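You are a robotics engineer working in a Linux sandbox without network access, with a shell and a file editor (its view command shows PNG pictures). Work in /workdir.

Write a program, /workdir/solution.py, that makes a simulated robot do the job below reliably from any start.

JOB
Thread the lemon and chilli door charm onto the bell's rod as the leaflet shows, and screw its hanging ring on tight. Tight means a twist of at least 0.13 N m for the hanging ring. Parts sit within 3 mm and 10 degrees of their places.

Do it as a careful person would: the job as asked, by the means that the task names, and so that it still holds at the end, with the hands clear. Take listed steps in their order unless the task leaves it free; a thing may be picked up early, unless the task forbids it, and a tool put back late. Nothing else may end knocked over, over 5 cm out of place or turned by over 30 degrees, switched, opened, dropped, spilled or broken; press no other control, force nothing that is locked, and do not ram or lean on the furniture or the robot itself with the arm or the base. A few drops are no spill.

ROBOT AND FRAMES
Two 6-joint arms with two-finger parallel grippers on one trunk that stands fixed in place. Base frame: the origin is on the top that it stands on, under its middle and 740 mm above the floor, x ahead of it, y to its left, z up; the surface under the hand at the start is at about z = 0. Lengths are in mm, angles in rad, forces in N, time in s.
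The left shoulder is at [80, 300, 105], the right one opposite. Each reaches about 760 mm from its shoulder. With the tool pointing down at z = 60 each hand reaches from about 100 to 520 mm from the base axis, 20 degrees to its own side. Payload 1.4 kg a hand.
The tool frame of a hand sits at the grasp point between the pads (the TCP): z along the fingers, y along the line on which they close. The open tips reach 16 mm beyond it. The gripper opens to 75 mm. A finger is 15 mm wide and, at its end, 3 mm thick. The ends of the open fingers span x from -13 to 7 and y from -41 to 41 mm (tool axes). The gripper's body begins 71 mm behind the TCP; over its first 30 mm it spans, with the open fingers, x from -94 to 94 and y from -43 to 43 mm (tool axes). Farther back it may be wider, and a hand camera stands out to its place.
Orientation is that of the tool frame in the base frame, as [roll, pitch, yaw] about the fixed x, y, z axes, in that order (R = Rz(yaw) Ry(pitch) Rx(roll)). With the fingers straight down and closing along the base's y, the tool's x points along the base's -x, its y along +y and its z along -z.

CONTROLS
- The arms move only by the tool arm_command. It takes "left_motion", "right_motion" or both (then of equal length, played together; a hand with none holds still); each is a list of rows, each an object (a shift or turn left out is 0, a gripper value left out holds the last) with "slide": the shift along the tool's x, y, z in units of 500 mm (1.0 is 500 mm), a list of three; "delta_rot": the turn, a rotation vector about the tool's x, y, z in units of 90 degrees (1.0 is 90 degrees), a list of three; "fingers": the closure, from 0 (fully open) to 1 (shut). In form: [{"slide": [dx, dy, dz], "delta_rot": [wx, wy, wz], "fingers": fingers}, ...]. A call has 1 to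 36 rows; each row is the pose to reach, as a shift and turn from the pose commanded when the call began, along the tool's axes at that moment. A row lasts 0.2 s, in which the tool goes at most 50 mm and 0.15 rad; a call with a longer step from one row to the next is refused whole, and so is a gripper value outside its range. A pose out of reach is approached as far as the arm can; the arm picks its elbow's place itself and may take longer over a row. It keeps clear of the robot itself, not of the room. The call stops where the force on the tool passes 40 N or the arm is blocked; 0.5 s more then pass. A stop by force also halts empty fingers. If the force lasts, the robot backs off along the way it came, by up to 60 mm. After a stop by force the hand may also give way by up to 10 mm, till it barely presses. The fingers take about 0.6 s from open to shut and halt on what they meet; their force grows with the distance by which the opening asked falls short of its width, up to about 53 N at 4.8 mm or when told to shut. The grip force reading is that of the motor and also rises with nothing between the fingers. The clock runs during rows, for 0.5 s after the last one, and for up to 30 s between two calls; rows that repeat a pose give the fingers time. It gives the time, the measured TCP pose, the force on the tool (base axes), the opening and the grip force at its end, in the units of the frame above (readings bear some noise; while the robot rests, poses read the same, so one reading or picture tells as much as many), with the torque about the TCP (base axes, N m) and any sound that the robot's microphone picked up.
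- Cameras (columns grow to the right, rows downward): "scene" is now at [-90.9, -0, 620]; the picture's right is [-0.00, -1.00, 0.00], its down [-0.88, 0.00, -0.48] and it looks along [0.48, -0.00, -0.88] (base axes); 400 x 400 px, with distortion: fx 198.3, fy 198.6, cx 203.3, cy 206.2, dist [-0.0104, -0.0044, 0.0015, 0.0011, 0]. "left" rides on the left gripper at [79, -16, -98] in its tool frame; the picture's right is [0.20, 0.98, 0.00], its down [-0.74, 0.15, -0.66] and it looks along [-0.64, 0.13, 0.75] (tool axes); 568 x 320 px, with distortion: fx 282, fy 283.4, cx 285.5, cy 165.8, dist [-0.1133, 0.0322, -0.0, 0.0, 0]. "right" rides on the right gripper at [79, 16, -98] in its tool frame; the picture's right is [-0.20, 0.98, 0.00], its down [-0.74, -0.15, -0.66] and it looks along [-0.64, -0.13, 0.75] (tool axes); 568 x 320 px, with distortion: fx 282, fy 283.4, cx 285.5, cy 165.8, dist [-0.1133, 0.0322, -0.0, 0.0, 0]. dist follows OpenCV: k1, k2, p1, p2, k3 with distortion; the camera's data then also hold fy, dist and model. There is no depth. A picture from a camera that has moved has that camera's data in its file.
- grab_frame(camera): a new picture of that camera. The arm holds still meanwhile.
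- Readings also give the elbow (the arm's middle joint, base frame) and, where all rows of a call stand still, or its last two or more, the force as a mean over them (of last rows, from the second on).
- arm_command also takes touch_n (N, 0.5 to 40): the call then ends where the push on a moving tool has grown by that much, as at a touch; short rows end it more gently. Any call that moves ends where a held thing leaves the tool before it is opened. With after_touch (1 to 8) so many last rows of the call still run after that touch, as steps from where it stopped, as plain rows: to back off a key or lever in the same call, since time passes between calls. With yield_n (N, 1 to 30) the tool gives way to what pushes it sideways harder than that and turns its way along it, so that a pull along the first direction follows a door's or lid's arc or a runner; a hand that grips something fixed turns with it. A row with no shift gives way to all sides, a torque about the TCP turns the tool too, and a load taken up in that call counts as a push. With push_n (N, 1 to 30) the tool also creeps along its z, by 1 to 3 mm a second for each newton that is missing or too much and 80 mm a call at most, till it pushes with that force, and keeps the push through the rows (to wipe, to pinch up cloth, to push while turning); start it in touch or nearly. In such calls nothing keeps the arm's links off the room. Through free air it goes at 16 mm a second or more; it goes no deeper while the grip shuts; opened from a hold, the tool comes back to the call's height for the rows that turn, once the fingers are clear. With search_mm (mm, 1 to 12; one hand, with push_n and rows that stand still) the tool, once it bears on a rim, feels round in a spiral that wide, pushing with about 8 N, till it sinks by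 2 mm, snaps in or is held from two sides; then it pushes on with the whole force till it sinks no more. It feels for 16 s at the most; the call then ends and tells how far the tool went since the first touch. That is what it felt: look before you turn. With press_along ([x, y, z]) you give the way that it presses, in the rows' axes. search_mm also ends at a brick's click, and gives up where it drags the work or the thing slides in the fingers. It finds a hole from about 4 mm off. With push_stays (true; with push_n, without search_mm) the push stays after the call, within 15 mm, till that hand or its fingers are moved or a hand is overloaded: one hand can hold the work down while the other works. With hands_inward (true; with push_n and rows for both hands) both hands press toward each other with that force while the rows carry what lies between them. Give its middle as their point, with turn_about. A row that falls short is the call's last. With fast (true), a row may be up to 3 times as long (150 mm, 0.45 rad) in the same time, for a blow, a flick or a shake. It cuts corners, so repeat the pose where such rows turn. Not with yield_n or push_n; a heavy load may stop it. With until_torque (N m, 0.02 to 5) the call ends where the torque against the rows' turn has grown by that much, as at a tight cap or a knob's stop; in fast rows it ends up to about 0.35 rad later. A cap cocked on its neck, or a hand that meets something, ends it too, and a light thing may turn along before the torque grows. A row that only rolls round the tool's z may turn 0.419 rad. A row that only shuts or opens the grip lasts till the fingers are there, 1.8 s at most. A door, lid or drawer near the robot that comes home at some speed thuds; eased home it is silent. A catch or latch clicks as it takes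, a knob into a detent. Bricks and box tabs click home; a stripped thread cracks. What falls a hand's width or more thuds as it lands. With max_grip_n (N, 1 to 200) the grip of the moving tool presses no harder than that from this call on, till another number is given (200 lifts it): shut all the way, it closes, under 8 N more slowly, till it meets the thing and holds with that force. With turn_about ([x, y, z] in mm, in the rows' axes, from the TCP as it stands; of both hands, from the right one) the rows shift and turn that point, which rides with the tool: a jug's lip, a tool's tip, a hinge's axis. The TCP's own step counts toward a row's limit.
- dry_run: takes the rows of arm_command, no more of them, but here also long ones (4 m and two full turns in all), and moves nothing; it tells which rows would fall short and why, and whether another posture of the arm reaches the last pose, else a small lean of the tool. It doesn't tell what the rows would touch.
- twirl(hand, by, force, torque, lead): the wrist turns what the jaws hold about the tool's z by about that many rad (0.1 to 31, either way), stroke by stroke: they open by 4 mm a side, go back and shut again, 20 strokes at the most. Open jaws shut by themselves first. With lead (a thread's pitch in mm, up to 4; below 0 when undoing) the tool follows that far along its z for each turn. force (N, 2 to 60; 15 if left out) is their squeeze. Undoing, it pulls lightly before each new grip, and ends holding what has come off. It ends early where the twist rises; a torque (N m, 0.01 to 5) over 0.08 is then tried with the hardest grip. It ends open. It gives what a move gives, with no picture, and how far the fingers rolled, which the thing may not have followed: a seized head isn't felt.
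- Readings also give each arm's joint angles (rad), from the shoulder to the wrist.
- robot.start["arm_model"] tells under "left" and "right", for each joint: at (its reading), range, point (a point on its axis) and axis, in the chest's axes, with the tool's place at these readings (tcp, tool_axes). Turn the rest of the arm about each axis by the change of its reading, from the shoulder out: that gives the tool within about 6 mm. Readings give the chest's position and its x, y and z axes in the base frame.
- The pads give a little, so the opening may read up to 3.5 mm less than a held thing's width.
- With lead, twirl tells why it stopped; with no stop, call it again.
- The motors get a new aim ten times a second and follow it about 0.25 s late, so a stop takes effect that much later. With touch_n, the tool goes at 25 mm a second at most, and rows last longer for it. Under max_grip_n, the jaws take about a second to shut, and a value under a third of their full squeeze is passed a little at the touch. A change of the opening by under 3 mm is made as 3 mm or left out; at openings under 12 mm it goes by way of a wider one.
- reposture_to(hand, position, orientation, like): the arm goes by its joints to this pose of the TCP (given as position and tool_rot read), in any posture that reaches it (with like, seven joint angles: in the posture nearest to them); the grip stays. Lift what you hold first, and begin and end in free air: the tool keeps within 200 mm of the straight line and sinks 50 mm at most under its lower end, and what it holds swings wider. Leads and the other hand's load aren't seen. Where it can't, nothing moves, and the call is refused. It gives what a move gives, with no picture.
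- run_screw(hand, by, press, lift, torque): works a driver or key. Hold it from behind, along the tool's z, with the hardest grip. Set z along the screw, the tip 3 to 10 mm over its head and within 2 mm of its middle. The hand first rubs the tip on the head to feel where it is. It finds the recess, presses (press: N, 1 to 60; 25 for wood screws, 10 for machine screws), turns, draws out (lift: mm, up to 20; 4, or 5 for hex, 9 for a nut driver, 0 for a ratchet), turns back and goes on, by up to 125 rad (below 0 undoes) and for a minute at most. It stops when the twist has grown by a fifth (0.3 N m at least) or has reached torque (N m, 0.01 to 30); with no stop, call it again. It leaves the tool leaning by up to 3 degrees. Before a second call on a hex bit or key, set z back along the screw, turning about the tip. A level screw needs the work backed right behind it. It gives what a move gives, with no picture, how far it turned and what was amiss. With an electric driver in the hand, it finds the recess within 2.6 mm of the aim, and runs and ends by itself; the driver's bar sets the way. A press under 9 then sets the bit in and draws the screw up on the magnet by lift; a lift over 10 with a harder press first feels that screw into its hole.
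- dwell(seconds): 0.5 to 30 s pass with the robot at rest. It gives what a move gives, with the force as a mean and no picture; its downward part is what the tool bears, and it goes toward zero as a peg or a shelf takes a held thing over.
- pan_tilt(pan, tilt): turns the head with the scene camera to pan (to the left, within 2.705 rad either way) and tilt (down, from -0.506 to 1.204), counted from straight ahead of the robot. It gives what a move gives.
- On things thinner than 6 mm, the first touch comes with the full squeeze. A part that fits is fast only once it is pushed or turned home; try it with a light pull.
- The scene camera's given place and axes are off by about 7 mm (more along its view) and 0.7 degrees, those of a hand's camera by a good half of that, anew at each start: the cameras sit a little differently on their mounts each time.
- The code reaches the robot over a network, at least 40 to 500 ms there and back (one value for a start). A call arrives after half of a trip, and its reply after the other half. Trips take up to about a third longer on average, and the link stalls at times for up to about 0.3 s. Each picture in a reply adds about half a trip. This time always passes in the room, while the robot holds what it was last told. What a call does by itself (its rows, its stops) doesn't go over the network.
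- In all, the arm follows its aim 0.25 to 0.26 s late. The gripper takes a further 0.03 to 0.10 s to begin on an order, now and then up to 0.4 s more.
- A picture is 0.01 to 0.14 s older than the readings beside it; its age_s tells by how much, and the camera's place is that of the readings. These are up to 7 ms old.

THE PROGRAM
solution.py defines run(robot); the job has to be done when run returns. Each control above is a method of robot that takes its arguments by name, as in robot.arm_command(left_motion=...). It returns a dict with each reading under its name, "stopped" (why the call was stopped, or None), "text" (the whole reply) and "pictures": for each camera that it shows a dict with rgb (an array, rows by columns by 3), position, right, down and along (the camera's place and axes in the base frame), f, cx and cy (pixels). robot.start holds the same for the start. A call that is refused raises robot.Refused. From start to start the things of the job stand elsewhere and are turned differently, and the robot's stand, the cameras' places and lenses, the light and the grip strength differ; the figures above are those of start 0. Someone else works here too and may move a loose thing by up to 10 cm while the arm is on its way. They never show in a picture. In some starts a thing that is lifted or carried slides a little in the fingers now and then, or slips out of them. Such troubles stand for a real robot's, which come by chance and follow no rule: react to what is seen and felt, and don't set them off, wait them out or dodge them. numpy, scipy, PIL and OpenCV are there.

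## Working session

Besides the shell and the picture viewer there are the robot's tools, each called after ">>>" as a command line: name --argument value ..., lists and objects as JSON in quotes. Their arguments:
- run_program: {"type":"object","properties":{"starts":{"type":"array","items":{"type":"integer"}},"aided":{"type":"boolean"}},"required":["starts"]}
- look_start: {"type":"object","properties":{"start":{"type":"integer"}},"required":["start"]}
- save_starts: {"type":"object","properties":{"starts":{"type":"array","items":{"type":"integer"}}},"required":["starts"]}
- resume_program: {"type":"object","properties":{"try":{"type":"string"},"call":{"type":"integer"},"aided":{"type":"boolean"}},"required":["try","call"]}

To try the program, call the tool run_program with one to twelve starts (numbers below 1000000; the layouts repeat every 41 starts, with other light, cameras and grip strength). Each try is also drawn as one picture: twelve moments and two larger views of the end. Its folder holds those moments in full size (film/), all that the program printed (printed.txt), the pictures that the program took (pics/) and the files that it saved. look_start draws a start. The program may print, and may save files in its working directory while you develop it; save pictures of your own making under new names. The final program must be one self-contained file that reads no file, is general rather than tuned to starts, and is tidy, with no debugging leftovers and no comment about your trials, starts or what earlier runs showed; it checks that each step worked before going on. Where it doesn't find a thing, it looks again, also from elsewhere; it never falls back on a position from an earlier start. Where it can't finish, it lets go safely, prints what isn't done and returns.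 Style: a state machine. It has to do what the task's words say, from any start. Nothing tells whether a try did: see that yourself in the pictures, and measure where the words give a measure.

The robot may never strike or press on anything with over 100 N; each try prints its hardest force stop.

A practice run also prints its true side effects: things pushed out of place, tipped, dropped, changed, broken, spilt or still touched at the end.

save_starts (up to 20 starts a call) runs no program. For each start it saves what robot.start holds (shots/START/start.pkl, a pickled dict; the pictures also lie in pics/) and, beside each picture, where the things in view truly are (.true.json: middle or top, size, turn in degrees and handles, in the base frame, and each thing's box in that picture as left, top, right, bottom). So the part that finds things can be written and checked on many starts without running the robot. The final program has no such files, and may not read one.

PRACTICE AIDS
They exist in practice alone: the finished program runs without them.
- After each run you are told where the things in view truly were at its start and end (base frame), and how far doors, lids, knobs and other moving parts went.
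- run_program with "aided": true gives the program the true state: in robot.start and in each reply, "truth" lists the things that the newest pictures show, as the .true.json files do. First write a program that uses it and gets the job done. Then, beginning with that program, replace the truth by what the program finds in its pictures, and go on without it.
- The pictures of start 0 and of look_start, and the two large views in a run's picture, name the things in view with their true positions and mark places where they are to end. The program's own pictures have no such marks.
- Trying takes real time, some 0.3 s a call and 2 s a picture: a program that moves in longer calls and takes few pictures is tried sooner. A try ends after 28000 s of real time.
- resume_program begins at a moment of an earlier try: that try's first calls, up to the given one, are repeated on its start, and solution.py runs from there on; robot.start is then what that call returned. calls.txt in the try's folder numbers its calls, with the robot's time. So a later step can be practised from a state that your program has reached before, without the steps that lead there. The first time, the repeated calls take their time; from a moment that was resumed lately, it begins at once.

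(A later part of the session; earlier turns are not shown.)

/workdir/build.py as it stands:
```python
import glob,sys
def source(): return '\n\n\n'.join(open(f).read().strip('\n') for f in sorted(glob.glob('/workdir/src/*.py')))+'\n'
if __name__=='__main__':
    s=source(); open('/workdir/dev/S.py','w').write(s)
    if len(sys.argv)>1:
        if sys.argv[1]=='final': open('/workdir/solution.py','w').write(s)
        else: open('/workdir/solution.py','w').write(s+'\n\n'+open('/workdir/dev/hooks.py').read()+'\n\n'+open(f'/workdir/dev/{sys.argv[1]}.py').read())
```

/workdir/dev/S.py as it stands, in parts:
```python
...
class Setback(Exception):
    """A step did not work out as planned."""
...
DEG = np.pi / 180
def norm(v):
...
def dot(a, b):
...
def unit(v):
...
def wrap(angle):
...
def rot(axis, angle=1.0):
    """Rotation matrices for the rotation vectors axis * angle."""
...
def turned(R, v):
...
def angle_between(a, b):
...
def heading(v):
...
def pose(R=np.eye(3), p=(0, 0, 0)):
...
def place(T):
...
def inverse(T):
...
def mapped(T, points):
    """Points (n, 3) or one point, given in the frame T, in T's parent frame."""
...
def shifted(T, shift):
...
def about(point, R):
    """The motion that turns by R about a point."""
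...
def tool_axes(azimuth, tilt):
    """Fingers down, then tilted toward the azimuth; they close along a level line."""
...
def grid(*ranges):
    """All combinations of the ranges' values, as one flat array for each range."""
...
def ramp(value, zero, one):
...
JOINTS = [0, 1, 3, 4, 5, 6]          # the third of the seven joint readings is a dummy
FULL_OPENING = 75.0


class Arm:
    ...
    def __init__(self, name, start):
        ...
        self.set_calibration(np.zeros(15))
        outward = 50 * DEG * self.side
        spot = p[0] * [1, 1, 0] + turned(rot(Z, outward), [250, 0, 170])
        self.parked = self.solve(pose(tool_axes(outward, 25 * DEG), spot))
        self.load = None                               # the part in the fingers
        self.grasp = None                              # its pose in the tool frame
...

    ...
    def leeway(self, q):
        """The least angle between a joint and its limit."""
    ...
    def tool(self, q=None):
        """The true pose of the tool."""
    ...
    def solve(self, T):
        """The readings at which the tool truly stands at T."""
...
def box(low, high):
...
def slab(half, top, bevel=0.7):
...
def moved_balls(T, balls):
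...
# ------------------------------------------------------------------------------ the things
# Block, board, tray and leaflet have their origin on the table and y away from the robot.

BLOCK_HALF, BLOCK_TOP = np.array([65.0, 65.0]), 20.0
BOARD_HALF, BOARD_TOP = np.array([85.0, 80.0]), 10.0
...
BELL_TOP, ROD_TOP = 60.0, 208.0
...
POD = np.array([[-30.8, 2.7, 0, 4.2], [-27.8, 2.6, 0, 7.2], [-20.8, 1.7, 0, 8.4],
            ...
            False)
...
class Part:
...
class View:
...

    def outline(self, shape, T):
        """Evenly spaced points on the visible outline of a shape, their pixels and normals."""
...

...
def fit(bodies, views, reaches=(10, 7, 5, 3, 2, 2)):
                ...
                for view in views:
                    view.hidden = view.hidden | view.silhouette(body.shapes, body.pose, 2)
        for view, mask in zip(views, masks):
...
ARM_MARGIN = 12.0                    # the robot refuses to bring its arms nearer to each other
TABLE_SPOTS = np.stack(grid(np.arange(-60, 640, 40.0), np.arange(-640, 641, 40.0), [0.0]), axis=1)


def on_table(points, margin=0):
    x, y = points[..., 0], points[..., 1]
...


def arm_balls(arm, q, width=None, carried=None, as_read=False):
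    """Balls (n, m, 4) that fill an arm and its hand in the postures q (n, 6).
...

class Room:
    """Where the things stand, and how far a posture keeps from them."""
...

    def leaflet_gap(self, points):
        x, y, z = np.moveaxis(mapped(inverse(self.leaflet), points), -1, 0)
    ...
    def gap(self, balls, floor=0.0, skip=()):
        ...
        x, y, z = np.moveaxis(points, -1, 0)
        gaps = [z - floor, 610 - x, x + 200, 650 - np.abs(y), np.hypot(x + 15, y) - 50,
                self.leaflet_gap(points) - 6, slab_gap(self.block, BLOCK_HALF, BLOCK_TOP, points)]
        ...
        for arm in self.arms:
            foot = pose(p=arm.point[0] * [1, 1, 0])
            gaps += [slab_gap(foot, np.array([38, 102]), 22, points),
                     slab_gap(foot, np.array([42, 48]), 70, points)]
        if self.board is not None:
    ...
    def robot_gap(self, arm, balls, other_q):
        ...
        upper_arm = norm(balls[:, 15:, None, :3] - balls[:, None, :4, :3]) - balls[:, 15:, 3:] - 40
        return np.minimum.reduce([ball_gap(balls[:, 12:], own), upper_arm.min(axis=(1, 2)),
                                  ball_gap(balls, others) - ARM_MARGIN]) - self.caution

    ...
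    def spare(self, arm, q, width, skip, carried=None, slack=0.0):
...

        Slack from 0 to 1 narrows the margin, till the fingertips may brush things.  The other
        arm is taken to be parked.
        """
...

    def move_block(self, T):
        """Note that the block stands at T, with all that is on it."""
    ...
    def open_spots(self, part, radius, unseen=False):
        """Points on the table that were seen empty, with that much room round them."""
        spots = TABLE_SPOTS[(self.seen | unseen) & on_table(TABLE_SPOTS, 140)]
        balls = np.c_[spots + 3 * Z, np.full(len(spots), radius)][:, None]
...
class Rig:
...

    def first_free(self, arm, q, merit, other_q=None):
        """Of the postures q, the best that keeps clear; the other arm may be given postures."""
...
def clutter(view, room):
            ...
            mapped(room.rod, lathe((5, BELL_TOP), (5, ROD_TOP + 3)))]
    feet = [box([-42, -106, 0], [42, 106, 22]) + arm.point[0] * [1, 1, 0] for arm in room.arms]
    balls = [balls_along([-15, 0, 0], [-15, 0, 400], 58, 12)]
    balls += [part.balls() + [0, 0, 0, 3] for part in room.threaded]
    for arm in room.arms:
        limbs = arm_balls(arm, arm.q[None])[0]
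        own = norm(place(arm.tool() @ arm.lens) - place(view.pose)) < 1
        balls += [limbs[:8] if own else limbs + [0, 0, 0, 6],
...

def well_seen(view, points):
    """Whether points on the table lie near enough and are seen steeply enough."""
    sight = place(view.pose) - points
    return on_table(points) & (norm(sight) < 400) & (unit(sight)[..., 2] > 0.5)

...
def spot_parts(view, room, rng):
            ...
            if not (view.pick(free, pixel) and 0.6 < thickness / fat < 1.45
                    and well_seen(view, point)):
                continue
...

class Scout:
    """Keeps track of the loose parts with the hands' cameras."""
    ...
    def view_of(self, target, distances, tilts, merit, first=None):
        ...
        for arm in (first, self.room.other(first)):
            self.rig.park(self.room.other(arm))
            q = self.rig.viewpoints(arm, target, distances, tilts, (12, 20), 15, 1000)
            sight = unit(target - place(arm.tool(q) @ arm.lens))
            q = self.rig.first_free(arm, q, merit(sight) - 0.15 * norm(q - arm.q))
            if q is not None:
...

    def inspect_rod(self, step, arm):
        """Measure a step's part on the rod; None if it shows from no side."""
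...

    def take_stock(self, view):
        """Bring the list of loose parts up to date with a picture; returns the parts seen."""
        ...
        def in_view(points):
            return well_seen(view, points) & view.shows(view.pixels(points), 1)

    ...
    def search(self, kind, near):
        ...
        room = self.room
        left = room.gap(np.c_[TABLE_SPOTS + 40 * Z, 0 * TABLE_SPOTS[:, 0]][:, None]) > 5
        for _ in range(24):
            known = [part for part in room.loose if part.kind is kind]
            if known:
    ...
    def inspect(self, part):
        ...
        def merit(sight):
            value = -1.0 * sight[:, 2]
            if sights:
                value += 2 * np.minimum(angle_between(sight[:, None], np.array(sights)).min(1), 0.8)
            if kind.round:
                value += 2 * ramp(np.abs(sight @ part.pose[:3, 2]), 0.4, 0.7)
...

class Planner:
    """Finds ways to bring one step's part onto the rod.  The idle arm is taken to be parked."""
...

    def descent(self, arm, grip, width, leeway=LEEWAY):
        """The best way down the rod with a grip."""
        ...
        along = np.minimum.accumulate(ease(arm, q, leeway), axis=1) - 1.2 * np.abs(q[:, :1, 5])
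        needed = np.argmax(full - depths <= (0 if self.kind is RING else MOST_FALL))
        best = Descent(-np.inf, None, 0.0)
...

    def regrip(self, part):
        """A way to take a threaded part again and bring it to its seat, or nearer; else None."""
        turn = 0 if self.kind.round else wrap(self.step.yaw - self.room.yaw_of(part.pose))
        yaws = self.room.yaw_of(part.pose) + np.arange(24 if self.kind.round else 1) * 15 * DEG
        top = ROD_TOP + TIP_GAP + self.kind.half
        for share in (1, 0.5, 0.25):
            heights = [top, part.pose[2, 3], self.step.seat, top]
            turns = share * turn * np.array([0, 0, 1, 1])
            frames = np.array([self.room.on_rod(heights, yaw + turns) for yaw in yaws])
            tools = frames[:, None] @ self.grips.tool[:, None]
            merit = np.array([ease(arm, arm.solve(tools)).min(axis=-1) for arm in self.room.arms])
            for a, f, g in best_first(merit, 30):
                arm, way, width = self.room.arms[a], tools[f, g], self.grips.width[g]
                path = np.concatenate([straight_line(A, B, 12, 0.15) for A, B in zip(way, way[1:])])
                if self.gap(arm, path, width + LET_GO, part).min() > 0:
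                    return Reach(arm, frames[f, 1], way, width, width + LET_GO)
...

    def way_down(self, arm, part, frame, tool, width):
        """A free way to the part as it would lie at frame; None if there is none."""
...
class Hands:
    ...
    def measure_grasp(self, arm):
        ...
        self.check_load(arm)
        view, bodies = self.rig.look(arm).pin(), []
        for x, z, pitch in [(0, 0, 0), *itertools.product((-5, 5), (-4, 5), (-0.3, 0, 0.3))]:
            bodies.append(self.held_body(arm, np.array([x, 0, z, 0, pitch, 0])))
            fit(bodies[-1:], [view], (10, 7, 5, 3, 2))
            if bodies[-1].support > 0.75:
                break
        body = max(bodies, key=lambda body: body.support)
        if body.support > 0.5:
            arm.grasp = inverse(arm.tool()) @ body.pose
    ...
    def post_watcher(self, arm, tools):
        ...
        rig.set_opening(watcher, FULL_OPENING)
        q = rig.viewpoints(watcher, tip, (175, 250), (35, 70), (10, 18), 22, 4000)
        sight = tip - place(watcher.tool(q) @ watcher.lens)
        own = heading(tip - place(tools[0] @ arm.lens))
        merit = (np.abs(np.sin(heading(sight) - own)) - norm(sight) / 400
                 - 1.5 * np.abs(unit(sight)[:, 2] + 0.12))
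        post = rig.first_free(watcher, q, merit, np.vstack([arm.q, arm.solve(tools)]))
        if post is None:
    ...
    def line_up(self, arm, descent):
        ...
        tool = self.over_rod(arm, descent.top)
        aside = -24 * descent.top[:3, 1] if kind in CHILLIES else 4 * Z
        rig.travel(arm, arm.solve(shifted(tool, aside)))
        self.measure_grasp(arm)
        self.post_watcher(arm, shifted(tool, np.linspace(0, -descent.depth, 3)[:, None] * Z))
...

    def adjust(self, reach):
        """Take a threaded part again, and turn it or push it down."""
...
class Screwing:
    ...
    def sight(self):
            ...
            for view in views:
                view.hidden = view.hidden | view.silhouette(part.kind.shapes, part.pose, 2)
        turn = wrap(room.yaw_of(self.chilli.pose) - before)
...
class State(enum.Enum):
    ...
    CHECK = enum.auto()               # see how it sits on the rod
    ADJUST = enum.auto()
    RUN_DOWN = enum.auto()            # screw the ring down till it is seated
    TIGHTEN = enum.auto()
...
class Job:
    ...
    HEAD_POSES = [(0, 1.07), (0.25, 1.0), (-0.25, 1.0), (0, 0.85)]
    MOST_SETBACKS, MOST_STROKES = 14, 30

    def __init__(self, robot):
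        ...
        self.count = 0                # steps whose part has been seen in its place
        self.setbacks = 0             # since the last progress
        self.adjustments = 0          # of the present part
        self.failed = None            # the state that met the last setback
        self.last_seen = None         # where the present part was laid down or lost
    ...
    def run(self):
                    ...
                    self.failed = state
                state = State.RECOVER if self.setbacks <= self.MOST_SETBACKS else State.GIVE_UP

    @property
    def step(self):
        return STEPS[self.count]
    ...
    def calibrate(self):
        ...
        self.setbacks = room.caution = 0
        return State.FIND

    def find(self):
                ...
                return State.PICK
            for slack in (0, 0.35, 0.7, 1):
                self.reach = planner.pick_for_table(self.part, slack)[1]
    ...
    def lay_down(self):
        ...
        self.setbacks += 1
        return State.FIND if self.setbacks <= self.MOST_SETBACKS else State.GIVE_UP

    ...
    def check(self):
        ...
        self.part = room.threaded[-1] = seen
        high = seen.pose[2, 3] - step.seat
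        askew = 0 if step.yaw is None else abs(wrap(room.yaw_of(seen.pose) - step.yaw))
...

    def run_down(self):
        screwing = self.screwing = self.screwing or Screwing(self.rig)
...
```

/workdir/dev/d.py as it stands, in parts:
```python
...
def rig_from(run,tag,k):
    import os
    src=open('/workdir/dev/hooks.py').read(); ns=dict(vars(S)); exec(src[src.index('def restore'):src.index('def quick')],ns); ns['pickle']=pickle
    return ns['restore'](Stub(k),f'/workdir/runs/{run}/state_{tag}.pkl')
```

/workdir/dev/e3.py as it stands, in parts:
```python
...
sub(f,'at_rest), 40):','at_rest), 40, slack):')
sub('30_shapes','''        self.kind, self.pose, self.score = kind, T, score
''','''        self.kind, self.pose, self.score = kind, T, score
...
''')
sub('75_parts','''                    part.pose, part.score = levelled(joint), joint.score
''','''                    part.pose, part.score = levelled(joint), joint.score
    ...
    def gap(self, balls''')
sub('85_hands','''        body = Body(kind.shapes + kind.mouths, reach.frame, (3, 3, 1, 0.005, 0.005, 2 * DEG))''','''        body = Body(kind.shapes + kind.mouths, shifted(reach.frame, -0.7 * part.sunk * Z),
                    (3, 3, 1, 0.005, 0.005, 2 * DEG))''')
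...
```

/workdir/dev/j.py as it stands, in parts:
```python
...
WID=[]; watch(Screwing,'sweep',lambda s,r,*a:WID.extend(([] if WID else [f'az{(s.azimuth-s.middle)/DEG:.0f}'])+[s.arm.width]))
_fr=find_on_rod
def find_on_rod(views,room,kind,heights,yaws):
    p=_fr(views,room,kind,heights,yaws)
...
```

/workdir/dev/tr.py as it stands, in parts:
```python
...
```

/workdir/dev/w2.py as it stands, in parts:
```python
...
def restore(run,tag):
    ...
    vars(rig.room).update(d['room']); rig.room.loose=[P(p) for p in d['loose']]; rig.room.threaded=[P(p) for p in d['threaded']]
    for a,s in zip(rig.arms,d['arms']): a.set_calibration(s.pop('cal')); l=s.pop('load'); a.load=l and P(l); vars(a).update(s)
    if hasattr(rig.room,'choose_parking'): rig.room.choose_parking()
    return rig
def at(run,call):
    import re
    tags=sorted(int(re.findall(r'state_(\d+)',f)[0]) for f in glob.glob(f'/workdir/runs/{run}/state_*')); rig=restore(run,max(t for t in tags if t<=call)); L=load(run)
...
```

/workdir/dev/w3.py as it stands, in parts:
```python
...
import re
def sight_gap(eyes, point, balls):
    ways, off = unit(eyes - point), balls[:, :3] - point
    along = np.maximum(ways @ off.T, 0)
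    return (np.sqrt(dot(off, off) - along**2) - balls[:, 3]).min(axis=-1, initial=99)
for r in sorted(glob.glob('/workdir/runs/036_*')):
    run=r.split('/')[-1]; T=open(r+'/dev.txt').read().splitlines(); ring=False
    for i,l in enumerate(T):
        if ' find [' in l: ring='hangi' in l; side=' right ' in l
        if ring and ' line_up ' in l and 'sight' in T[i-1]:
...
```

```bash
cd /workdir/dev && cat ed.py; python tr.py 036_start233 'resin chilli' 276 286; grep -v '   sight' ../runs/036_start223/dev.txt | sed -n '/#363 /,/#4[12]. check/p' | cut -c1-150;  grep -B4 -A2 adjust ../runs/036_start223/dev.txt | cut -c1-150; cat > w4.py <<'E'
from w2 import *
rig,L=at('036_start212',283); room=rig.room; a=rig.arms[1]
part=min(room.loose,key=lambda p:norm(place(p.pose)-[340,-236,8])); P=Planner(room,STEPS[5]); m,r=P.pick_for_rod(part)
a.load=part; a.grasp=inverse(r.way[-1])@r.frame; room.loose.remove(part); a.aim=a.read
d=P.descent(a,inverse(a.grasp),r.width,.01); tool=d.top@inverse(a.grasp); q=a.solve(shifted(tool,-24*d.top[:3,1]))
print(d.merit,q,a.leeway(q),a.leeway(a.solve(tool)),room.clearance(a,np.array([a.q,q])),a.limits.T)
E
python w4.py
```

```text
def sub(f,a,b,n=1):
    f='/workdir/src/'+f.replace('.py','')+'.py'; s=open(f).read(); assert s.count(a)>=1,(f,a); assert n!=1 or s.count(a)==1,(f,a,s.count(a)); open(f,'w').write(s.replace(a,b))
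def cut(f,a,b,new):
    """replace from marker a up to (not including) marker b (None = end)"""
    f='/workdir/src/'+f.replace('.py','')+'.py'; s=open(f).read(); assert s.count(a)==1,(f,a,s.count(a)); i=s.index(a); j=len(s) if b is None else s.index(b,i+1); open(f,'w').write(s[:i]+new+s[j:])
281 arm_command [((368.0, -158.0, 11.0), 85.0, 0)]
  973 #363 lay_down [16s cpu 0] 
  986 #368 find [13s cpu 1] green [ 217. -444.    8.] err [-2.1 -3.   0.5] tilt 0/0 yaw 2 0.88 right az59 t25 r0 w17+16
 1008 #377 pick [22s cpu 0] w 16.1 green [ 206. -459.   65.] err [-2.6 -2.2 -2.3] tilt 0/1 yaw 2
 1030 #388 line_up [22s cpu 2] az82 t26 r0 depth 34
 1036 #392 thread [6s cpu 0] 
 1048 #395 check [12s cpu 1] green [289. -64. 189.] err [ 0.8 -0.9  0.1] tilt 0/0 yaw 0 0.72 z 189.1 yaw -7.7 rod [286.0, -60.0, 114.0] y-90.0 t0
 1071 #401 find [24s cpu 9] hangi [331.  41.   6.] err [-2.4 -0.1 -0. ] tilt 100/100 yaw -0 0.91 right az108 t10 r-10 w42+6
 1105 #411 pick [34s cpu 0] w 41.4 hangi [332.  43.  56.] err [-2.2  3.1 -1.5] tilt 99/99 yaw -179
 1124 #417 lay_down [19s cpu 1] 
 1137 #422 find [13s cpu 1] hangi [ 350. -388.    6.] err [-2.4 -1.7 -0. ] tilt 100/100 yaw 1 0.95 right az45 t-5 r-0 w30+16
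 1152 #429 pick [15s cpu 0] w 28.3 hangi [ 351. -386.   62.] err [-1.9 -1.3 -2.2] tilt 102/100 yaw -179
 1177 #443 line_up [25s cpu 1] az42 t98 r-2 depth 17
 1182 #447 thread [5s cpu 0] 
 1193 #450 check [11s cpu 0] hangi [288. -60. 221.] err [ 1.9  0.4 -0.3] tilt 0/0 yaw 0 0.99 z 206.1 yaw -133.6 rod [286.0, -60.0, 114.0] y-90.0 t0
   ring 199.5 gap 3.1 yaw -44 xy [287.5 -59.9] chilli -98 turn 0 [0.95, 0.6] | 199.0 136.0 0 [-98, 95, -76, 79, -91] -90.0
   ring 199.5 gap 3.1 yaw 91 xy [287.4 -60. ] chilli -98 turn 0 [0.92, 0.61] | 199.0 92.0 0 [-99, 95, -77, 79, -91] -90.0
   = stroke [-3.14] twist 0.13 w ['az-0', 28.1, 28.1, 28.1] 
   ring 199.2 gap 2.9 yaw 1 xy [287.7 -60.4] chilli -99 turn -1 [0.92, 0.63] | 199.0 2.0 0 [-100, 94, -78, 77, -92] -92.0
   = stroke [-3.14] twist 0.14 w ['az45', 4.6, 4.6, 4.6] 
   ring 199.0 gap 2.6 yaw -88 xy [287.9 -60.8] chilli -100 turn -1 [0.94, 0.62] | 198.0 -88.0 0 [-101, 93, -79, 77, -93] -93.0
   = stroke [-3.14] twist 0.08 w ['az45', 28.1, 28.1, 28.1] 
   ring 198.7 gap 2.6 yaw 1 xy [288.2 -60.9] chilli -101 turn 0 [0.93, 0.61] | 198.0 -178.0 0 [-102, 92, -79, 76, -94] -93.0
   = stroke [-3.14] twist 0.11 w ['az45', 4.6, 4.6, 4.6] 
   ring 198.6 gap 2.3 yaw -88 xy [287.9 -60.9] chilli -102 turn -1 [0.94, 0.6] | 198.0 92.0 0 [-102, 92, -80, 76, -94] -93.0
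   = stroke [-3.14] twist 0.09 w ['az45', 28.1, 28.1, 28.1] 
   ring 198.2 gap 2.1 yaw 2 xy [287.9 -60.8] chilli -102 turn 0 [0.93, 0.59] | 198.0 2.0 0 [-102, 92, -80, 75, -94] -94.0
   = stroke [-3.14] twist 0.12 w ['az45', 4.6, 4.6, 4.6] 
   ring 198.3 gap 1.7 yaw -89 xy [287.8 -61.1] chilli -102 turn 0 [0.94, 0.62] | 198.0 -88.0 0 [-102, 92, -80, 75, -95] -94.0
   = stroke [-3.14] twist 0.1 w ['az45', 28.1, 28.1, 28.1] 
   ring 198.0 gap 1.4 yaw 2 xy [287.5 -60.6] chilli -103 turn -1 [0.92, 0.61] | 197.0 -178.0 0 [-103, 91, -81, 75, -95] -94.0
   = stroke [-3.14] twist 0.1 w ['az45', 4.6, 4.6, 4.6] 
   ring 197.7 gap 1.5 yaw 91 xy [287.5 -60.9] chilli -103 turn 0 [0.95, 0.59] | 197.0 92.0 0 [-103, 91, -81, 74, -95] -95.0
   = stroke [-3.14] twist 0.06 w ['az45', 28.1, 28.1, 28.1] 
   ring 197.4 gap 1.1 yaw 1 xy [287.9 -61. ] chilli -104 turn -1 [0.93, 0.6] | 197.0 2.0 0 [-104, 91, -81, 74, -95] -95.0
   = stroke [-3.14] twist 0.13 w ['az45', 4.6, 4.6, 4.4] 
   ring 197.3 gap 1.0 yaw -88 xy [287.7 -60.9] chilli -104 turn 0 [0.94, 0.63] | 197.0 -88.0 0 [-104, 90, -82, 74, -96] -95.0
   = stroke [-3.14] twist 0.12 w ['az45', 28.1, 28.1, 28.1] 
   ring 197.1 gap 0.8 yaw 2 xy [287.8 -61. ] chilli -105 turn -1 [0.92, 0.6] | 197.0 -178.0 0 [-105, 90, -82, 73, -96] -96.0
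   = stroke [-3.14] twist 0.08 w ['az45', 4.6, 4.6, 4.6] 
   ring 196.9 gap 0.6 yaw -89 xy [287.3 -60.7] chilli -104 turn 0 [0.94, 0.61] | 196.0 92.0 0 [-105, 90, -82, 73, -96] -96.0
   = stroke [-3.14] twist 0.11 w ['az45', 28.1, 28.1, 28.1] 
   ring 196.8 gap 0.4 yaw 1 xy [287.3 -60.7] chilli -106 turn -1 [0.94, 0.61] | 196.0 2.0 0 [-106, 89, -83, 73, -97] -97.0
   = stroke [-3.14] twist 0.16 w ['az45', 4.6, 4.6, 4.6] 
   ring 196.6 gap 0.3 yaw -89 xy [287.3 -60.8] chilli -106 turn 0 [0.94, 0.58] | 196.0 -88.0 0 [-106, 89, -83, 72, -97] -97.0
   = stroke [-3.14] twist 0.06 w ['az45', 28.1, 28.1, 28.1] 
   ring 196.3 gap 0.1 yaw 1 xy [287.5 -61. ] chilli -107 turn -1 [0.92, 0.58] | 196.0 -178.0 0 [-107, 88, -84, 72, -98] -97.0
   = stroke [-3.14] twist 0.11 w ['az45', 4.6, 4.6, 4.6] 
   ring 196.3 gap 0.8 yaw -88 xy [287.4 -61.2] chilli -120 turn -13 [0.93, 0.55] | 196.0 92.0 0 [-122, 74, -98, 57, -112] -111.0
   = stroke [-3.14] twist 0.14 w ['az45', 28.1, 28.1, 28.1] 
 1508 #662 run_down [315s cpu 12] 
   ring 196.1 gap 0.7 yaw 2 xy [286.8 -60.8] chilli -129 turn -8 [0.92, 0.57] | 196.0 2.0 0 [-130, 65, -107, 49, -120] -119.0
   = stroke [-3.14 15.  ] twist 0.54 w ['az45', 4.6, 4.6, 4.6] 
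   ring 196.2 gap 0.5 yaw 92 xy [287.3 -61.2] chilli 141 turn -90 [0.94, 0.58] | 196.0 -88.0 0 [140, -24, 164, -40, 150] 152.0
   = stroke [-3.14  0.5 ] twist 0.13 w ['az45', 28.1, 28.1, 28.1] 
   ring 196.2 gap 0.2 yaw 2 xy [287.1 -60.9] chilli 70 turn -71 [0.92, 0.57] | 196.0 -178.0 0 [69, -95, 93, -111, 80] 82.0
   = stroke [-3.14 18.  ] twist 0.52 w ['az46', 4.6, 4.8, 4.6] 
 1568 #698 tighten [60s cpu 2] 
   ring 196.3 gap 0.6 yaw 92 xy [287.6 -60.8] chilli -19 turn -89 [0.94, 0.59] | 196.0 92.0 0 [-20, 175, 4, 159, -10] -8.0
   = stroke [-2.98  0.5 ] twist 0.17 w ['az45', 28.1, 28.1, 28.1] 
   ring 196.1 gap 0.2 yaw 10 xy [287.1 -61.3] chilli -102 turn -84 [0.94, 0.63] | 196.0 10.0 0 [-102, 93, -78, 77, -92] -90.0
   = stroke [-1.43  0.5 ] twist 0.2 w ['az45', 4.6, 4.6, 4.6] 
 1603 #722 square_up [35s cpu 1] 
The charm is threaded and its ring is tight.
 1611 #724 clear [8s cpu 0] 
calls 724 t 1611.3 real 1953 cpu 123
   sight 0.97 0.97 [34. 21.] [79. 70.] miss [-0.3 -0.6  1.8] lean [ 0.2 -0.6] tip [286.2 -58.  209.4]
  180 #62 line_up [18s cpu 1] az-60 t35 r0 depth 100
  191 #66 thread [11s cpu 0] 
  201 #69 check [10s cpu 0] coal  [285. -58.  72.] err [-0.7  1.7  4.3] tilt 0/0 0.84 z 72.3 yaw -1.3 rod [286.0, -60.0, 114.0] y-90.0 t0
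  237 #80 adjust [36s cpu 0] 
  250 #84 check [12s cpu 0] coal  [286. -58.  69.] err [-1.   0.8  1.2] tilt 0/0 0.86 z 69.2 yaw -0.6 rod [286.0, -60.0, 114.0] y-90.0 t0
  264 #89 find [15s cpu 3] lemon [360. 212.  36.] err [-1.7  2.2  0.5] tilt 0/0 0.95 left az17 t30 r0 w45+16
-1.269290938848275 [ 0.94  0.85  0.23  1.51  1.1  -0.64] -0.15780586180958445 0.18268942824626677 [   3.81 -999.  ] [[-2.58 -1.54  0.39 -1.54  0.23 -2.06]
 [ 3.02  2.06  3.05  1.54  2.91  2.06]]
```

```bash
cd /workdir/dev && python - <<'E'
from ed import *
# room bounds in the block's frame
cut('50_room','def on_table(points','def arm_balls','')
sub('50_room','''TABLE_SPOTS = np.stack(grid(np.arange(-60, 640, 40.0), np.arange(-640, 641, 40.0), [0.0]), axis=1)
''','''TABLE_SPOTS = np.stack(grid(np.arange(-100, 680, 40.0), np.arange(-680, 681, 40.0), [0.0]), axis=1)
''')
sub('30_shapes','''BLOCK_HALF, BLOCK_TOP = np''','''TABLE_HALF, TABLE_MIDDLE = np.array([700.0, 400.0]), 25 * Y           # in the block's frame
BLOCK_HALF, BLOCK_TOP = np''')
sub('30_shapes','''have their origin on the table and y away from the robot.''','''have their origin on the table and y toward the back wall.''')
sub('50_room','''    def leaflet_gap(self''','''    def on_table(self, points, margin=0):
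        offset = mapped(inverse(self.block), points) - TABLE_MIDDLE
        return np.all(np.abs(offset[..., :2]) < TABLE_HALF - margin, axis=-1)

    def wall_gap(self, points):
        """Distance from the walls that may stand behind the table and at its ends."""
        x, y, _ = np.moveaxis(mapped(inverse(self.block), points) - TABLE_MIDDLE, -1, 0)
        return np.minimum(TABLE_HALF[0] - np.abs(x), TABLE_HALF[1] - y)

    def leaflet_gap(self''')
sub('50_room','''gaps = [z - floor, 610 - x, x + 200, 650 - np.abs(y), np.hypot(x + 15, y) - 50,''','''gaps = [z - floor, self.wall_gap(points) - 20, x + 200, np.hypot(x + 15, y) - 50,''')
sub('50_room','''            foot = pose(p=arm.point[0] * [1, 1, 0])
            gaps += [slab_gap(foot, np.array([38, 102]), 22, points),
                     slab_gap(foot, np.array([42, 48]), 70, points)]''','''            gaps += [slab_gap(arm.foot, FOOT_HALF, 22, points),
                     slab_gap(arm.foot, (42, 48), 70, points)]''')
sub('50_room','''        return np.minimum.reduce([ball_gap(balls[:, 12:], own), upper_arm.min(axis=(1, 2)),
                                  ball_gap(balls, others) - ARM_MARGIN]) - self.caution''','''        foot = slab_gap(arm.foot, FOOT_HALF, 67, balls[:, 12:, :3]) - balls[:, 12:, 3] - 5
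        gaps = [ball_gap(balls[:, 12:], own), upper_arm.min(axis=(1, 2)), foot.min(axis=1),
                ball_gap(balls, others) - ARM_MARGIN]
        return np.minimum.reduce(gaps) - self.caution''')
sub('50_room','''& on_table(TABLE_SPOTS, 140)]''','''& self.on_table(TABLE_SPOTS, 140)]''')
sub('50_room','''    def move_block(self, T):''','''    def choose_parking(self):
        """Give each arm a posture out to its side, clear of the walls."""
        for arm in self.arms:
            outward = np.arange(50, 121, 10) * DEG * arm.side
            spots = place(arm.foot) + turned(rot(Z, outward), [250, 0, 170])
            q = arm.solve(pose(tool_axes(outward, 25 * DEG), spots))
            arm.parked = q[np.argmax(np.minimum(self.gap(arm_balls(arm, q)[:, 4:]), 40))]

    def move_block(self, T):''')
sub('50_room','''class Room:''','''def sight_gap(eyes, point, balls):
    """How far the lines of sight from the eyes to a point keep from the balls."""
    offsets = balls[:, :3] - point
    along = np.maximum(unit(eyes - point) @ offsets.T, 0)
    return np.min(np.sqrt(np.abs(dot(offsets, offsets) - along ** 2)) - balls[:, 3], axis=-1)


class Room:''')
sub('20_arm','''        outward = 50 * DEG * self.side
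        spot = p[0] * [1, 1, 0] + turned(rot(Z, outward), [250, 0, 170])
        self.parked = self.solve(pose(tool_axes(outward, 25 * DEG), spot))
''','''        self.foot = pose(p=p[0] * [1, 1, 0])
        self.parked = self.q                           # where it waits while the other arm works
''')
sub('20_arm','''FULL_OPENING = 75.0
''','''FULL_OPENING = 75.0
FOOT_HALF = np.array([38.0, 102.0])  # of the plate on which an arm stands
''')
sub('75_parts','''    feet = [box([-42, -106, 0], [42, 106, 22]) + arm.point[0] * [1, 1, 0] for arm in room.arms]''','''    feet = [mapped(arm.foot, slab(FOOT_HALF + 4, 22)) for arm in room.arms]''')
sub('75_parts','def well_seen(view, points):','def well_seen(view, room, points):')
sub('75_parts','return on_table(points) &','return room.on_table(points) &')
sub('75_parts','and well_seen(view, point)):','and well_seen(view, room, point)):')
sub('75_parts','return well_seen(view, points) &','return well_seen(view, room, points) &')
sub('75_parts','''0 * TABLE_SPOTS[:, 0]][:, None]) > 5
''','''0 * TABLE_SPOTS[:, 0]][:, None]) > 5
        left &= room.on_table(TABLE_SPOTS, 35)
''')
sub('90_job','''        for arm in room.arms:
            rig.park(arm)
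        find_furn''','''        room.choose_parking()
        for arm in room.arms:
            rig.park(arm)
        find_furn''')
# put away
sub('85_hands','''        self.rig.park(self.room.other(arm))
        q = self.rig.first_free(arm, above,
                                ease(arm, above) + known - norm(spots - place(arm.tool())) / 400)
''','''        merit = ease(arm, above) + known - norm(spots - place(arm.tool())) / 400
        for height in (8, 40):
            low = arm.solve(shifted(goals, height * Z))
            merit[(self.room.spare(arm, low, arm.width, []) < 0) | (arm.leeway(low) < 0.05)] -= 9
        self.rig.park(self.room.other(arm))
        q = self.rig.first_free(arm, above, merit)
''')
# watcher sees all
sub('60_rig','''    def first_free(self''','''    def would_show(self, arm, q, points):
        """Whether the points would show beside the open fingers, in each of the postures q."""
        view = View(self.robot.start["pictures"][arm.name], arm.lens, self.gains[arm.name])
        view.hidden = view.cover(hand_pieces(FULL_OPENING), 14)
        return view.shows(view.pixels(mapped(inverse(arm.tool(q)), points)), 14)

    def first_free(self''')
sub('85_hands','''(35, 70), (10, 18), 22, 4000)''','''(35, 70), (10, 22), 22, 4000)''')
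sub('85_hands','''        merit = (np.abs(np.sin(heading(sight) - own)) - norm(sight) / 400
                 - 1.5 * np.abs(unit(sight)[:, 2] + 0.12))
''','''        points = np.vstack([mapped(tools[0] @ arm.grasp, arm.load.kind.shapes[0].corners[::7]),
                            np.linspace(tip, tip - 20 * Z, 20)])
        merit = (np.abs(np.sin(heading(sight) - own)) - norm(sight) / 400
                 - 1.5 * np.abs(unit(sight)[:, 2] + 0.12)
                 + 3 * rig.would_show(watcher, q, points).mean(axis=1))
''')
sub('85_hands','''        aside = -24 * descent.top[:3, 1] if kind in CHILLIES else 4 * Z
        rig.travel(arm, arm.solve(shifted(tool, aside)))
''','''        # A chilli first waits beside the rod, where it does not hide it.
        asides = np.outer([-24, 24], descent.top[:3, 1]) if kind in CHILLIES else [4 * Z]
        q = arm.solve(shifted(tool, np.vstack([asides, 0 * Z])))
        rig.travel(arm, q[np.argmax(np.minimum(arm.leeway(q), LEEWAY))])
''')
# ring: rod's tip in sight of the own camera
sub('80_plan','''        needed = np.argmax(full''','''        if self.kind is RING:
            along += self.tip_in_sight(arm, tools[:, :1])
        needed = np.argmax(full''')
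sub('80_plan','''    def descent(self, arm''','''    def tip_in_sight(self, arm, tools):
        """A merit from 0 down for how well the hand's camera sees the rod's tip past the parts."""
        gap = sight_gap(place(tools @ arm.lens), mapped(self.room.rod, (ROD_TOP - 4) * Z),
                        np.vstack([part.balls() for part in self.room.threaded]))
        return np.where(gap > 0.5, -2 * ramp(gap, 4, 0.5), -np.inf)

    def descent(self, arm''')
sub('90_job','''for slack in (0, 0.35, 0.7, 1):''','''for slack in (0, 0.35, 0.7, 1, 1.3):''')
sub('50_room','''Slack from 0 to 1 narrows the margin, till the fingertips may brush things.  The other
        arm is taken to be parked.''','''Slack narrows the margin; at 1 the fingertips may brush things.  The other arm is taken
        to be parked.''')
E
cd .. && python build.py && cd dev && cat views.py; cat t10.py
```

```text
from d import *
import re,os
def finds(run,kindname):
    """(rig, views, truth list) for each FIND of a kind in a run"""
    k=int(run.split('start')[1]); d=f'/workdir/runs/{run}'; tags=sorted(int(re.findall(r'state_(\d+)',f)[0]) for f in glob.glob(d+'/state_*'))
    rig=rig_from(run,tags[0],k%41); L=load(run); Ls=open(d+('/dev.txt' if os.path.exists(d+'/dev.txt') else '/printed.txt')).read().splitlines(); prev=0
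    for j,l in enumerate(Ls):
        m=re.match(r' *\d+ #(\d+) (\w+)',l)
        if not m: continue
        n=int(m.group(1))
        if m.group(2)=='find' and re.search(kindname,l+(Ls[j+1] if 'FAILED' in l else '')):
            V=[view_at(rig,L,i) for i in range(prev+1,n+1) if L['log'][i-1][0]=='grab_frame']
            yield rig,n,l,V,L['log'][n-1][2].get('truth')
        prev=n
def view_at(rig,L,i):
    n,k,x=L['log'][i-1]; r=[y for _,_,y in L['log'][:i] if 'left_position' in y][-1]
    for a in rig.arms: a.note(r)
    rig.robot=type('R',(),{'grab_frame':lambda s,camera:x})(); return rig.look(rig.arms[k['camera']=='right'])
from d import *
import sys
def watchable(rig,arm,part,g,d,w):
    room=rig.room; arm.load,arm.grasp,arm.width=part,inverse(g),w; q0=arm.q; tool=d.top@g; arm.q=arm.solve(shifted(tool,-24*d.top[:3,1] if part.kind in CHILLIES else 4*Z)); o=[]
    rig.set_opening=lambda *a:None; rig.travel=lambda a,q,**k:o.append((a,q))
    try:
        Hands(rig,None).post_watcher(arm,shifted(tool,np.linspace(0,-d.depth,3)[:,None]*Z)); a,q=o[0]; tip=mapped(room.rod,ROD_TOP*Z); s=tip-place(a.tool(q)@a.lens)
        r=f"W{abs(wrap(heading(s)-heading(tip-place(tool@arm.lens))))/DEG:.0f}"
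    except Setback: r='NO WATCH'
    arm.load,arm.q,arm.width=None,q0,75; return r
def plan(rig,step,c):
    room=rig.room; kind=step.kind
    for p in c: p.pose=shifted(p.pose,np.clip(room.depth_of(p),-2,3.5)*Z)
    t=time.time(); P=Planner(room,step); part,(m,r)=max(((p,P.pick_for_rod(p)) for p in c),key=lambda x:x[1][0]); s=f' {kind.name[:1]}'
    for it in range(5):
        if r is not None and r.cost<3: break
        for part in c:
            for sl in(0,.35,.7,1):
                m2,r2=P.pick_for_table(part,sl)
                if r2: s+=f' SLACK{sl}'*(sl>0); break
            if r2: break
        if r2 is None: r=None; break
        r=r2; m,d=P.set_down(r.arm,part,inverse(r.frame)@r.way[-1],r.width,P.rest_places(part)); s+=f' via {r.arm.name[0]} {azt(r.way[-1])} w{r.width:.0f}+{r.opening-r.width:.0f}' if V or r.opening-r.width<9 or abs(r.way[-1][2,1])>.2 or m2<-7 else '+'
        if d is None: s+=' PUT AWAY'; part.pose=shifted(part.pose,([400,-420*np.sign(-part.pose[1,3]),0]-place(part.pose))*[1,1,0])
        else: part.pose=d.frame; part.pose=levelled(part); s+=f' >{azt(d.way[-1])}'*V
        c=[part]; m,r=P.pick_for_rod(part)
    if r is None: s+=' NO PLAN'
    else:
        g=inverse(r.frame)@r.way[-1]; d=P.descent(r.arm,g,r.width,.01)
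        if V or r.opening-r.width<9: s+=f' {r.arm.name[0]} {azt(r.way[-1])} w{r.width:.0f}+{r.opening-r.width:.0f}'
        w=watchable(rig,r.arm,part,g,d,r.width) if d.top is not None else 'LOST'
        if w[0]!='W' or not 45<int(w[1:])<135: s+=' '+w
    return part,s+f' [{time.time()-t:.0f}s]'*(time.time()-t>40)
V=0
if __name__=='__main__':
  for k in map(int,sys.argv[1:]):
    rig=truth_room(k); room=rig.room; s=f'{k}:'
    for step in STEPS:
        c=[p for p in room.loose if p.kind is step.kind]; on=Part(step.kind,room.on_rod(step.seat,step.yaw or 0))
        if c: part,x=plan(rig,step,c); s+=x; room.loose.remove(part)
        room.threaded.append(on)
    print(s,flush=True)
```

```bash
cd /workdir/dev && python - <<'E'
from ed import *
cut('80_plan','    def regrip(self, part):','    def way_down(self','''    def regrip(self, part):
        """A way to take a part that is stuck on the rod and bring it to its seat; else None."""
        yaws = self.room.yaw_of(part.pose) + np.arange(24 if self.kind.round else 1) * 15 * DEG
        heights = [ROD_TOP + TIP_GAP + self.kind.half, part.pose[2, 3], self.step.seat]
        frames = np.array([self.room.on_rod(heights, yaw) for yaw in yaws])
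        tools = frames[:, None] @ self.grips.tool[:, None]
        merit = np.array([ease(arm, arm.solve(tools)).min(axis=-1) - self.grips.cost
                          for arm in self.room.arms])
        for a, f, g in best_first(merit, 60):
            arm, way, width = self.room.arms[a], tools[f, g], self.grips.width[g]
            if self.gap(arm, straight_line(way[0], way[2], 12, 1), width + LET_GO, part).min() > 0:
                return Reach(arm, frames[f, 1], way, width, width + LET_GO)
        return None

''')
sub('80_plan','''class Planner:''','''def plan_nudge(room, part, turn):
    """An arm, and the way on which its shut fingers push a threaded chilli round by one end."""
    def spun(angles):
        return about(place(room.rod), rot(Z, np.sign(turn) * angles))

    end, aside, tilt, roll = grid(range(3), *(np.arange(*span) * DEG for span in
                                              [(-75, 76, 15), (50, 111, 10), (-90, 91, 45)]))
    points = mapped(part.pose, np.array([POD[8], POD[7], STEM[1]])[end, :3])
    R = tool_axes(heading(place(room.rod) - points) + aside, tilt) @ rot(Z, roll)
    tools = pose(R, points - turned(R, 12 * Z))
    angles = np.r_[np.linspace(-12 * DEG, abs(turn), 6), abs(turn) - 10 * DEG]
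    best = -np.inf, None, None
    for arm in room.arms:
        merit = ease(arm, arm.solve(spun(angles - 8 * DEG)[:, None] @ tools)).min(axis=0)
        for (k,) in best_first(merit, 200):
            behind = spun(np.arange(-45, 1) * DEG) @ tools[k]
            touch = np.argmax(ball_gap(moved_balls(behind, hand_balls(arm.side, 0)),
                                       part.balls()) < 0)
            arc = spun(angles) @ behind[touch]
            way = np.array([arc[0] @ pose(p=-45 * Z), *arc, arc[-1] @ pose(p=-45 * Z)])
            q = arm.solve(way)
            spare = room.spare(arm, q, 0, [part]).min()
            value = min(spare, 5) + ease(arm, q).min()
            if touch > 0 and spare > 0 and value > best[0]:
                best = value, arm, way
    if best[1] is None:
        raise Setback(f"the {part.kind.name} can't be reached on the rod")
    return best[1:]


class Planner:''')
cut('85_hands','    def adjust(self, reach):',None,'''    def push_down(self, reach):
        """Take a part that is stuck on the rod, and slide it down."""
        rig, arm = self.rig, reach.arm
        above, taken, seated = reach.way
        rig.park(self.room.other(arm))
        rig.set_opening(arm, reach.opening)
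        rig.travel(arm, arm.solve(above))
        arm.way_out = [above]
        if not self.lower(arm, taken, 0):
            raise Setback(f"the {arm.name} hand was stopped on its way down")
        rig.grip(arm)
        try:
            self.lower(arm, seated)
        finally:
            rig.set_opening(arm, reach.opening)
        rig.withdraw(arm)

    def nudge(self, arm, way):
        """Push a threaded chilli round; the way's last two poses lead off it."""
        rig = self.rig
        rig.park(self.room.other(arm))
        rig.grip(arm)
        rig.travel(arm, arm.solve(way[0]))
        arm.way_out = [way[1], way[0]]
        if not (rig.glide(arm, way[1], mm=6, shake=0.9) and rig.glide(arm, *way[2:-2], mm=3)):
            raise Setback(f"the {arm.name} hand was stopped on its way to the chilli")
        arm.way_out = list(way[-2:])
        rig.withdraw(arm)
        rig.set_opening(arm, FULL_OPENING)
''')
cut('75_parts','    def inspect_rod(self','    def take_stock','''    def rod_views(self, arm, height, distances, along):
        """Up to three pictures of a spot on the rod, from different sides across a direction."""
        target, sights = mapped(self.room.rod, height * Z), []

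        def merit(sight):
            return novelty(sight, sights) - 4 * np.abs(sight[:, 2] + 0.5) - np.abs(sight @ along)

        for _ in range(3):
            view = self.view_of(target, distances, (10, 50), merit, arm)
            if view is not None:
                sights.append(unit(target - place(view.pose)))
                yield view

    def inspect_rod(self, step, arm):
        """Measure a step's part on the rod; None if it shows from no side."""
        heights = np.arange(step.seat, ROD_TOP + 4, 4)
        yaws = [0.0] if step.kind.round else np.arange(45) * 8 * DEG
        along = 0 * X if step.yaw is None else self.room.on_rod(0, step.yaw)[:3, 0]
        for view in self.rod_views(arm, step.seat, (175, 230), along):
            part = find_on_rod([view], self.room, step.kind, heights, yaws)
            if part.score > 0.45:
                return part
        return None

    def inspect_chillies(self, arm):
        """Measure how the threaded chillies are turned; the upper ones hide the lower ones."""
        room = self.room
        stack = [(step, part) for step, part in zip(STEPS, room.threaded) if part.kind in CHILLIES]
        middle = np.mean([step.seat for step, _ in stack]) - 8
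        views = list(self.rod_views(arm, middle, (205, 250), 0 * X))
        if not views:
            raise Setback("there is no place from which to see the chillies")
        for step, part in reversed(stack):
            seen = find_on_rod(views, room, part.kind, [step.seat], np.arange(45) * 8 * DEG)
            if seen.score < 0.35:
                raise Setback(f"a {part.kind.name} does not show on the rod")
            part.pose = room.on_rod(step.seat, room.yaw_of(seen.pose))
            for view in views:
                view.hide(part.kind.shapes, seen.pose)
        return stack

''')
sub('75_parts','''            value = -1.0 * sight[:, 2]
            if sights:
                value += 2 * np.minimum(angle_between(sight[:, None], np.array(sights)).min(1), 0.8)
''','''            value = novelty(sight, sights) - sight[:, 2]
''')
sub('75_parts','''class Scout:''','''def novelty(sight, earlier):
    """A merit for lines of sight that differ from the earlier ones."""
    return 2 * angle_between(sight[:, None], np.reshape(earlier, (-1, 3))).min(axis=1, initial=0.8)


class Scout:''')
sub('40_vision','''    def outline(self, shape, T):''','''    def hide(self, shapes, T):
        self.hidden = self.hidden | self.silhouette(shapes, T, 2)

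    def outline(self, shape, T):''')
sub('40_vision','''view.hidden = view.hidden | view.silhouette(body.shapes, body.pose, 2)''','view.hide(body.shapes, body.pose)')
sub('88_ring','''view.hidden = view.hidden | view.silhouette(part.kind.shapes, part.pose, 2)''','view.hide(part.kind.shapes, part.pose)')
sub('90_job','''    ADJUST = enum.auto()
''','''    PUSH_DOWN = enum.auto()           # free a part that is stuck above its seat
    STRAIGHTEN = enum.auto()          # turn the threaded chillies as the leaflet shows them
''')
cut('90_job','''        high = seen.pose[2, 3] - step.seat''','    def run_down(self):','''        if seen.pose[2, 3] > step.seat + 5:
            return State.PUSH_DOWN
        self.count, self.last_seen = self.count + 1, None
        if self.screwing is None:
            self.setbacks = room.caution = 0
        if step.kind is RING or abs(self.turn_wanted(step, seen)) > self.MOST_ASKEW:
            return State.STRAIGHTEN
        return State.FIND

    def turn_wanted(self, step, part):
        return 0.0 if step.yaw is None else wrap(step.yaw - self.room.yaw_of(part.pose))

    def push_down(self):
        reach = self.planner.regrip(self.part)
        if reach is None:
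            raise Setback(f"the {self.part.kind.name} can't be reached on the rod")
        self.hands.push_down(reach)
        self.setbacks += 1
        return State.CHECK

    def straighten(self):
        """Nudge the lowest chilli that is askew; those above it may ride along."""
        for step, part in self.scout.inspect_chillies(self.reach.arm):
            turn = np.clip(self.turn_wanted(step, part), -35 * DEG, 35 * DEG)
            if abs(turn) > self.MOST_ASKEW:
                self.hands.nudge(*plan_nudge(self.room, part, turn))
                part.pose = part.pose @ pose(rot(Z, turn))
                self.setbacks += 1
                return State.STRAIGHTEN
        return State.FIND if self.count < len(STEPS) else State.RUN_DOWN

''')
sub('90_job','''        self.adjustments = 0          # of the present part
''','')
sub('90_job','''MOST_SETBACKS, MOST_STROKES = 14, 30''','''MOST_SETBACKS, MOST_STROKES, MOST_ASKEW = 24, 30, 5 * DEG''')
sub('90_job','''self.setbacks = 0             # since the last progress''','''self.setbacks = 0             # failures and detours since the last progress''')
sub('90_job','''                state = State.RECOVER if self.setbacks <= self.MOST_SETBACKS else State.GIVE_UP
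''','''                state = State.RECOVER
            if self.setbacks > self.MOST_SETBACKS:
                self.setbacks, state = 0, State.GIVE_UP
''')
sub('90_job','''        return State.FIND if self.setbacks <= self.MOST_SETBACKS else State.GIVE_UP''','''        return State.FIND''')
# prefer the grasp as it was
sub('85_hands','''        view, bodies = self.rig.look(arm).pin(), []
''','''        view, bodies, doubts = self.rig.look(arm).pin(), [], []
''')
sub('85_hands','''            if bodies[-1].support > 0.75:
                break
        body = max(bodies, key=lambda body: body.support)
''','''            if bodies[-1].support > 0.75:
                break
        body = max(bodies, key=lambda body: body.support + 0.15 * (body is bodies[0]))
''')
sub('85_hands','view, bodies, doubts = self.rig.look(arm).pin(), [], []','view, bodies = self.rig.look(arm).pin(), []')
E
grep -n "def truth_room" -A14 d.py | head -30; grep -n "def rig_from" -A8 d.py; sed -i 's/^    return rig\n//' hooks.py; python - <<'E'
s=open('/workdir/dev/hooks.py').read()
s=s.replace("a.load=l and P(l); vars(a).update(s)\n    return rig","a.load=l and P(l); vars(a).update(s)\n    rig.room.choose_parking()\n    return rig")
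open('/workdir/dev/hooks.py','w').write(s)
s=open('/workdir/dev/j.py').read()
s=s.replace("_fr=find_on_rod\n","""def _stack(s,r,*a):
    R=s.rig.robot; C=sorted(R.th('resin chilli'),key=lambda t:t['centre'][2]); b=heading(s.room.block[:3,0])/DEG
    print('   stack',[round(wrap(s.room.yaw_of(p.pose)-st.yaw)/DEG) for st,p in r or []],SC[-5:],'true',[round(wrap((c['yaw']+2-b)*DEG-st.yaw)/DEG) for c,st in zip([c for c in C if c['centre'][2]>120],STEPS[2:7])],R.ths('hanging ring'))
watch(Scout,'inspect_chillies',_stack)
watch(Hands,'nudge',lambda s,r,arm,way:print('   nudge',arm.name,azt(way[3]),mapped(way[3],12*Z).round()))
_fr=find_on_rod
""")
open('/workdir/dev/j.py','w').write(s)
E
cat > w5.py <<'E'
# measure_grasp alternatives on logged picks
from w2 import *
from views import view_at
import re
for r in sorted(glob.glob('/workdir/runs/036_*')):
    for l in open(r+'/dev.txt'):
        m=re.search(r'#(\d+) pick \[.*err \[(.*?)\] tilt (\d+)/(\d+)',l)
        if m:
            e=np.array(m.group(2).split(),float); a,b=int(m.group(3)),int(m.group(4)); d=min(abs(a-b),abs(180-a-b))
            if norm(e)>6.5 or d>7: print(r[-3:],l.strip()[:130])
E
python w5.py
```

```text
100:def truth_room(k,seed=0):
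101-    rig=Rig(Stub(k)); room=rig.room; T=truth(k); rng=np.random.default_rng(seed)
102-    room.block=room.rod=flat(th(T,'threading block')[0]); room.board=flat(th(T,'lemon board')[0]); room.tray=flat(th(T,'chilli tray')[0]); room.leaflet=flat(th(T,'charm leaflet')[0]); room.seen[:]=True
103-    for name,kind in(('coal bead',BEAD),('resin lemon',LEMON)):
104-        for t in th(T,name): room.loose.append(Part(kind,pose(rot(Z,rng.uniform(0,7))@rot(X,t['tilt']*DEG),t['centre'])))
105-    for t in th(T,'hanging ring'):
106-        P=pose(rot(Z,t['yaw']*DEG)@rot(X,t['tilt']*DEG),t['centre'])@pose(p=-14.6*Z); room.loose.append(Part(RING,P))
107-    for t in th(T,'resin chilli'):
108-        l=mapped(inverse(room.tray),t['centre']); isred=t['centre'][2]>10 and min(abs(l[1]-2),abs(l[1]-45))<6
109-        room.loose.append(Part(RED if isred else GREEN,pose(rot(Z,t['yaw']*DEG),t['centre'])@pose(p=-np.array(CENTRE['red chilli']))))
110-    return rig
111-def azt(T): return f"az{heading(T[:3,1])/DEG-90:.0f} t{np.arctan2(-T[2,0],-T[2,2])/DEG:.0f} r{np.arcsin(T[2,1])/DEG:.0f}"
112-def rig_from(run,tag,k):
113-    import os
114-    src=open('/workdir/dev/hooks.py').read(); ns=dict(vars(S)); exec(src[src.index('def restore'):src.index('def quick')],ns); ns['pickle']=pickle
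112:def rig_from(run,tag,k):
113-    import os
114-    src=open('/workdir/dev/hooks.py').read(); ns=dict(vars(S)); exec(src[src.index('def restore'):src.index('def quick')],ns); ns['pickle']=pickle
115-    return ns['restore'](Stub(k),f'/workdir/runs/{run}/state_{tag}.pkl')
212 494 #184 pick [20s cpu 0] w 16.0 red c [ 374. -208.   60.] err [-1.7 -1.4 -8.8] tilt 15/1 yaw 1
212 838 #302 pick [21s cpu 0] w 16.0 red c [ 308. -282.   58.] err [-3.  -1.5 -7.5] tilt 15/0 yaw 1
220 352 #113 pick [24s cpu 0] w 15.5 green [ 231. -110.   70.] err [ -3.3 -30.8  -0.1] tilt 0/3 yaw 2
220 1129 #365 pick [35s cpu 0] w 13.3 hangi [160. 310.  62.] err [-6.8  1.1 -5.2] tilt 134/137 yaw -177
223 957 #357 pick [22s cpu 0] w 17.9 green [ 198. -455.   66.] err [-2.8 -1.3 -1.7] tilt 66/74 yaw -1
228 319 #105 pick [20s cpu 0] w 45.1 lemon [272. 298.  95.] err [ 42.  -14.8  61. ] tilt 1/126
228 702 #228 pick [26s cpu 1] w 16.1 red c [ 361. -209.   57.] err [-2.1  1.8 -9.9] tilt 17/1 yaw 2
233 548 #207 pick [19s cpu 0] w 16.1 green [ 408. -168.   65.] err [-0.5 -5.9 -4.5] tilt 1/0 yaw 2
240 256 #83 pick [25s cpu 0] w 43.6 lemon [295. 243.  96.] err [ 0.9  4.8 -0.8] tilt 17/0
```

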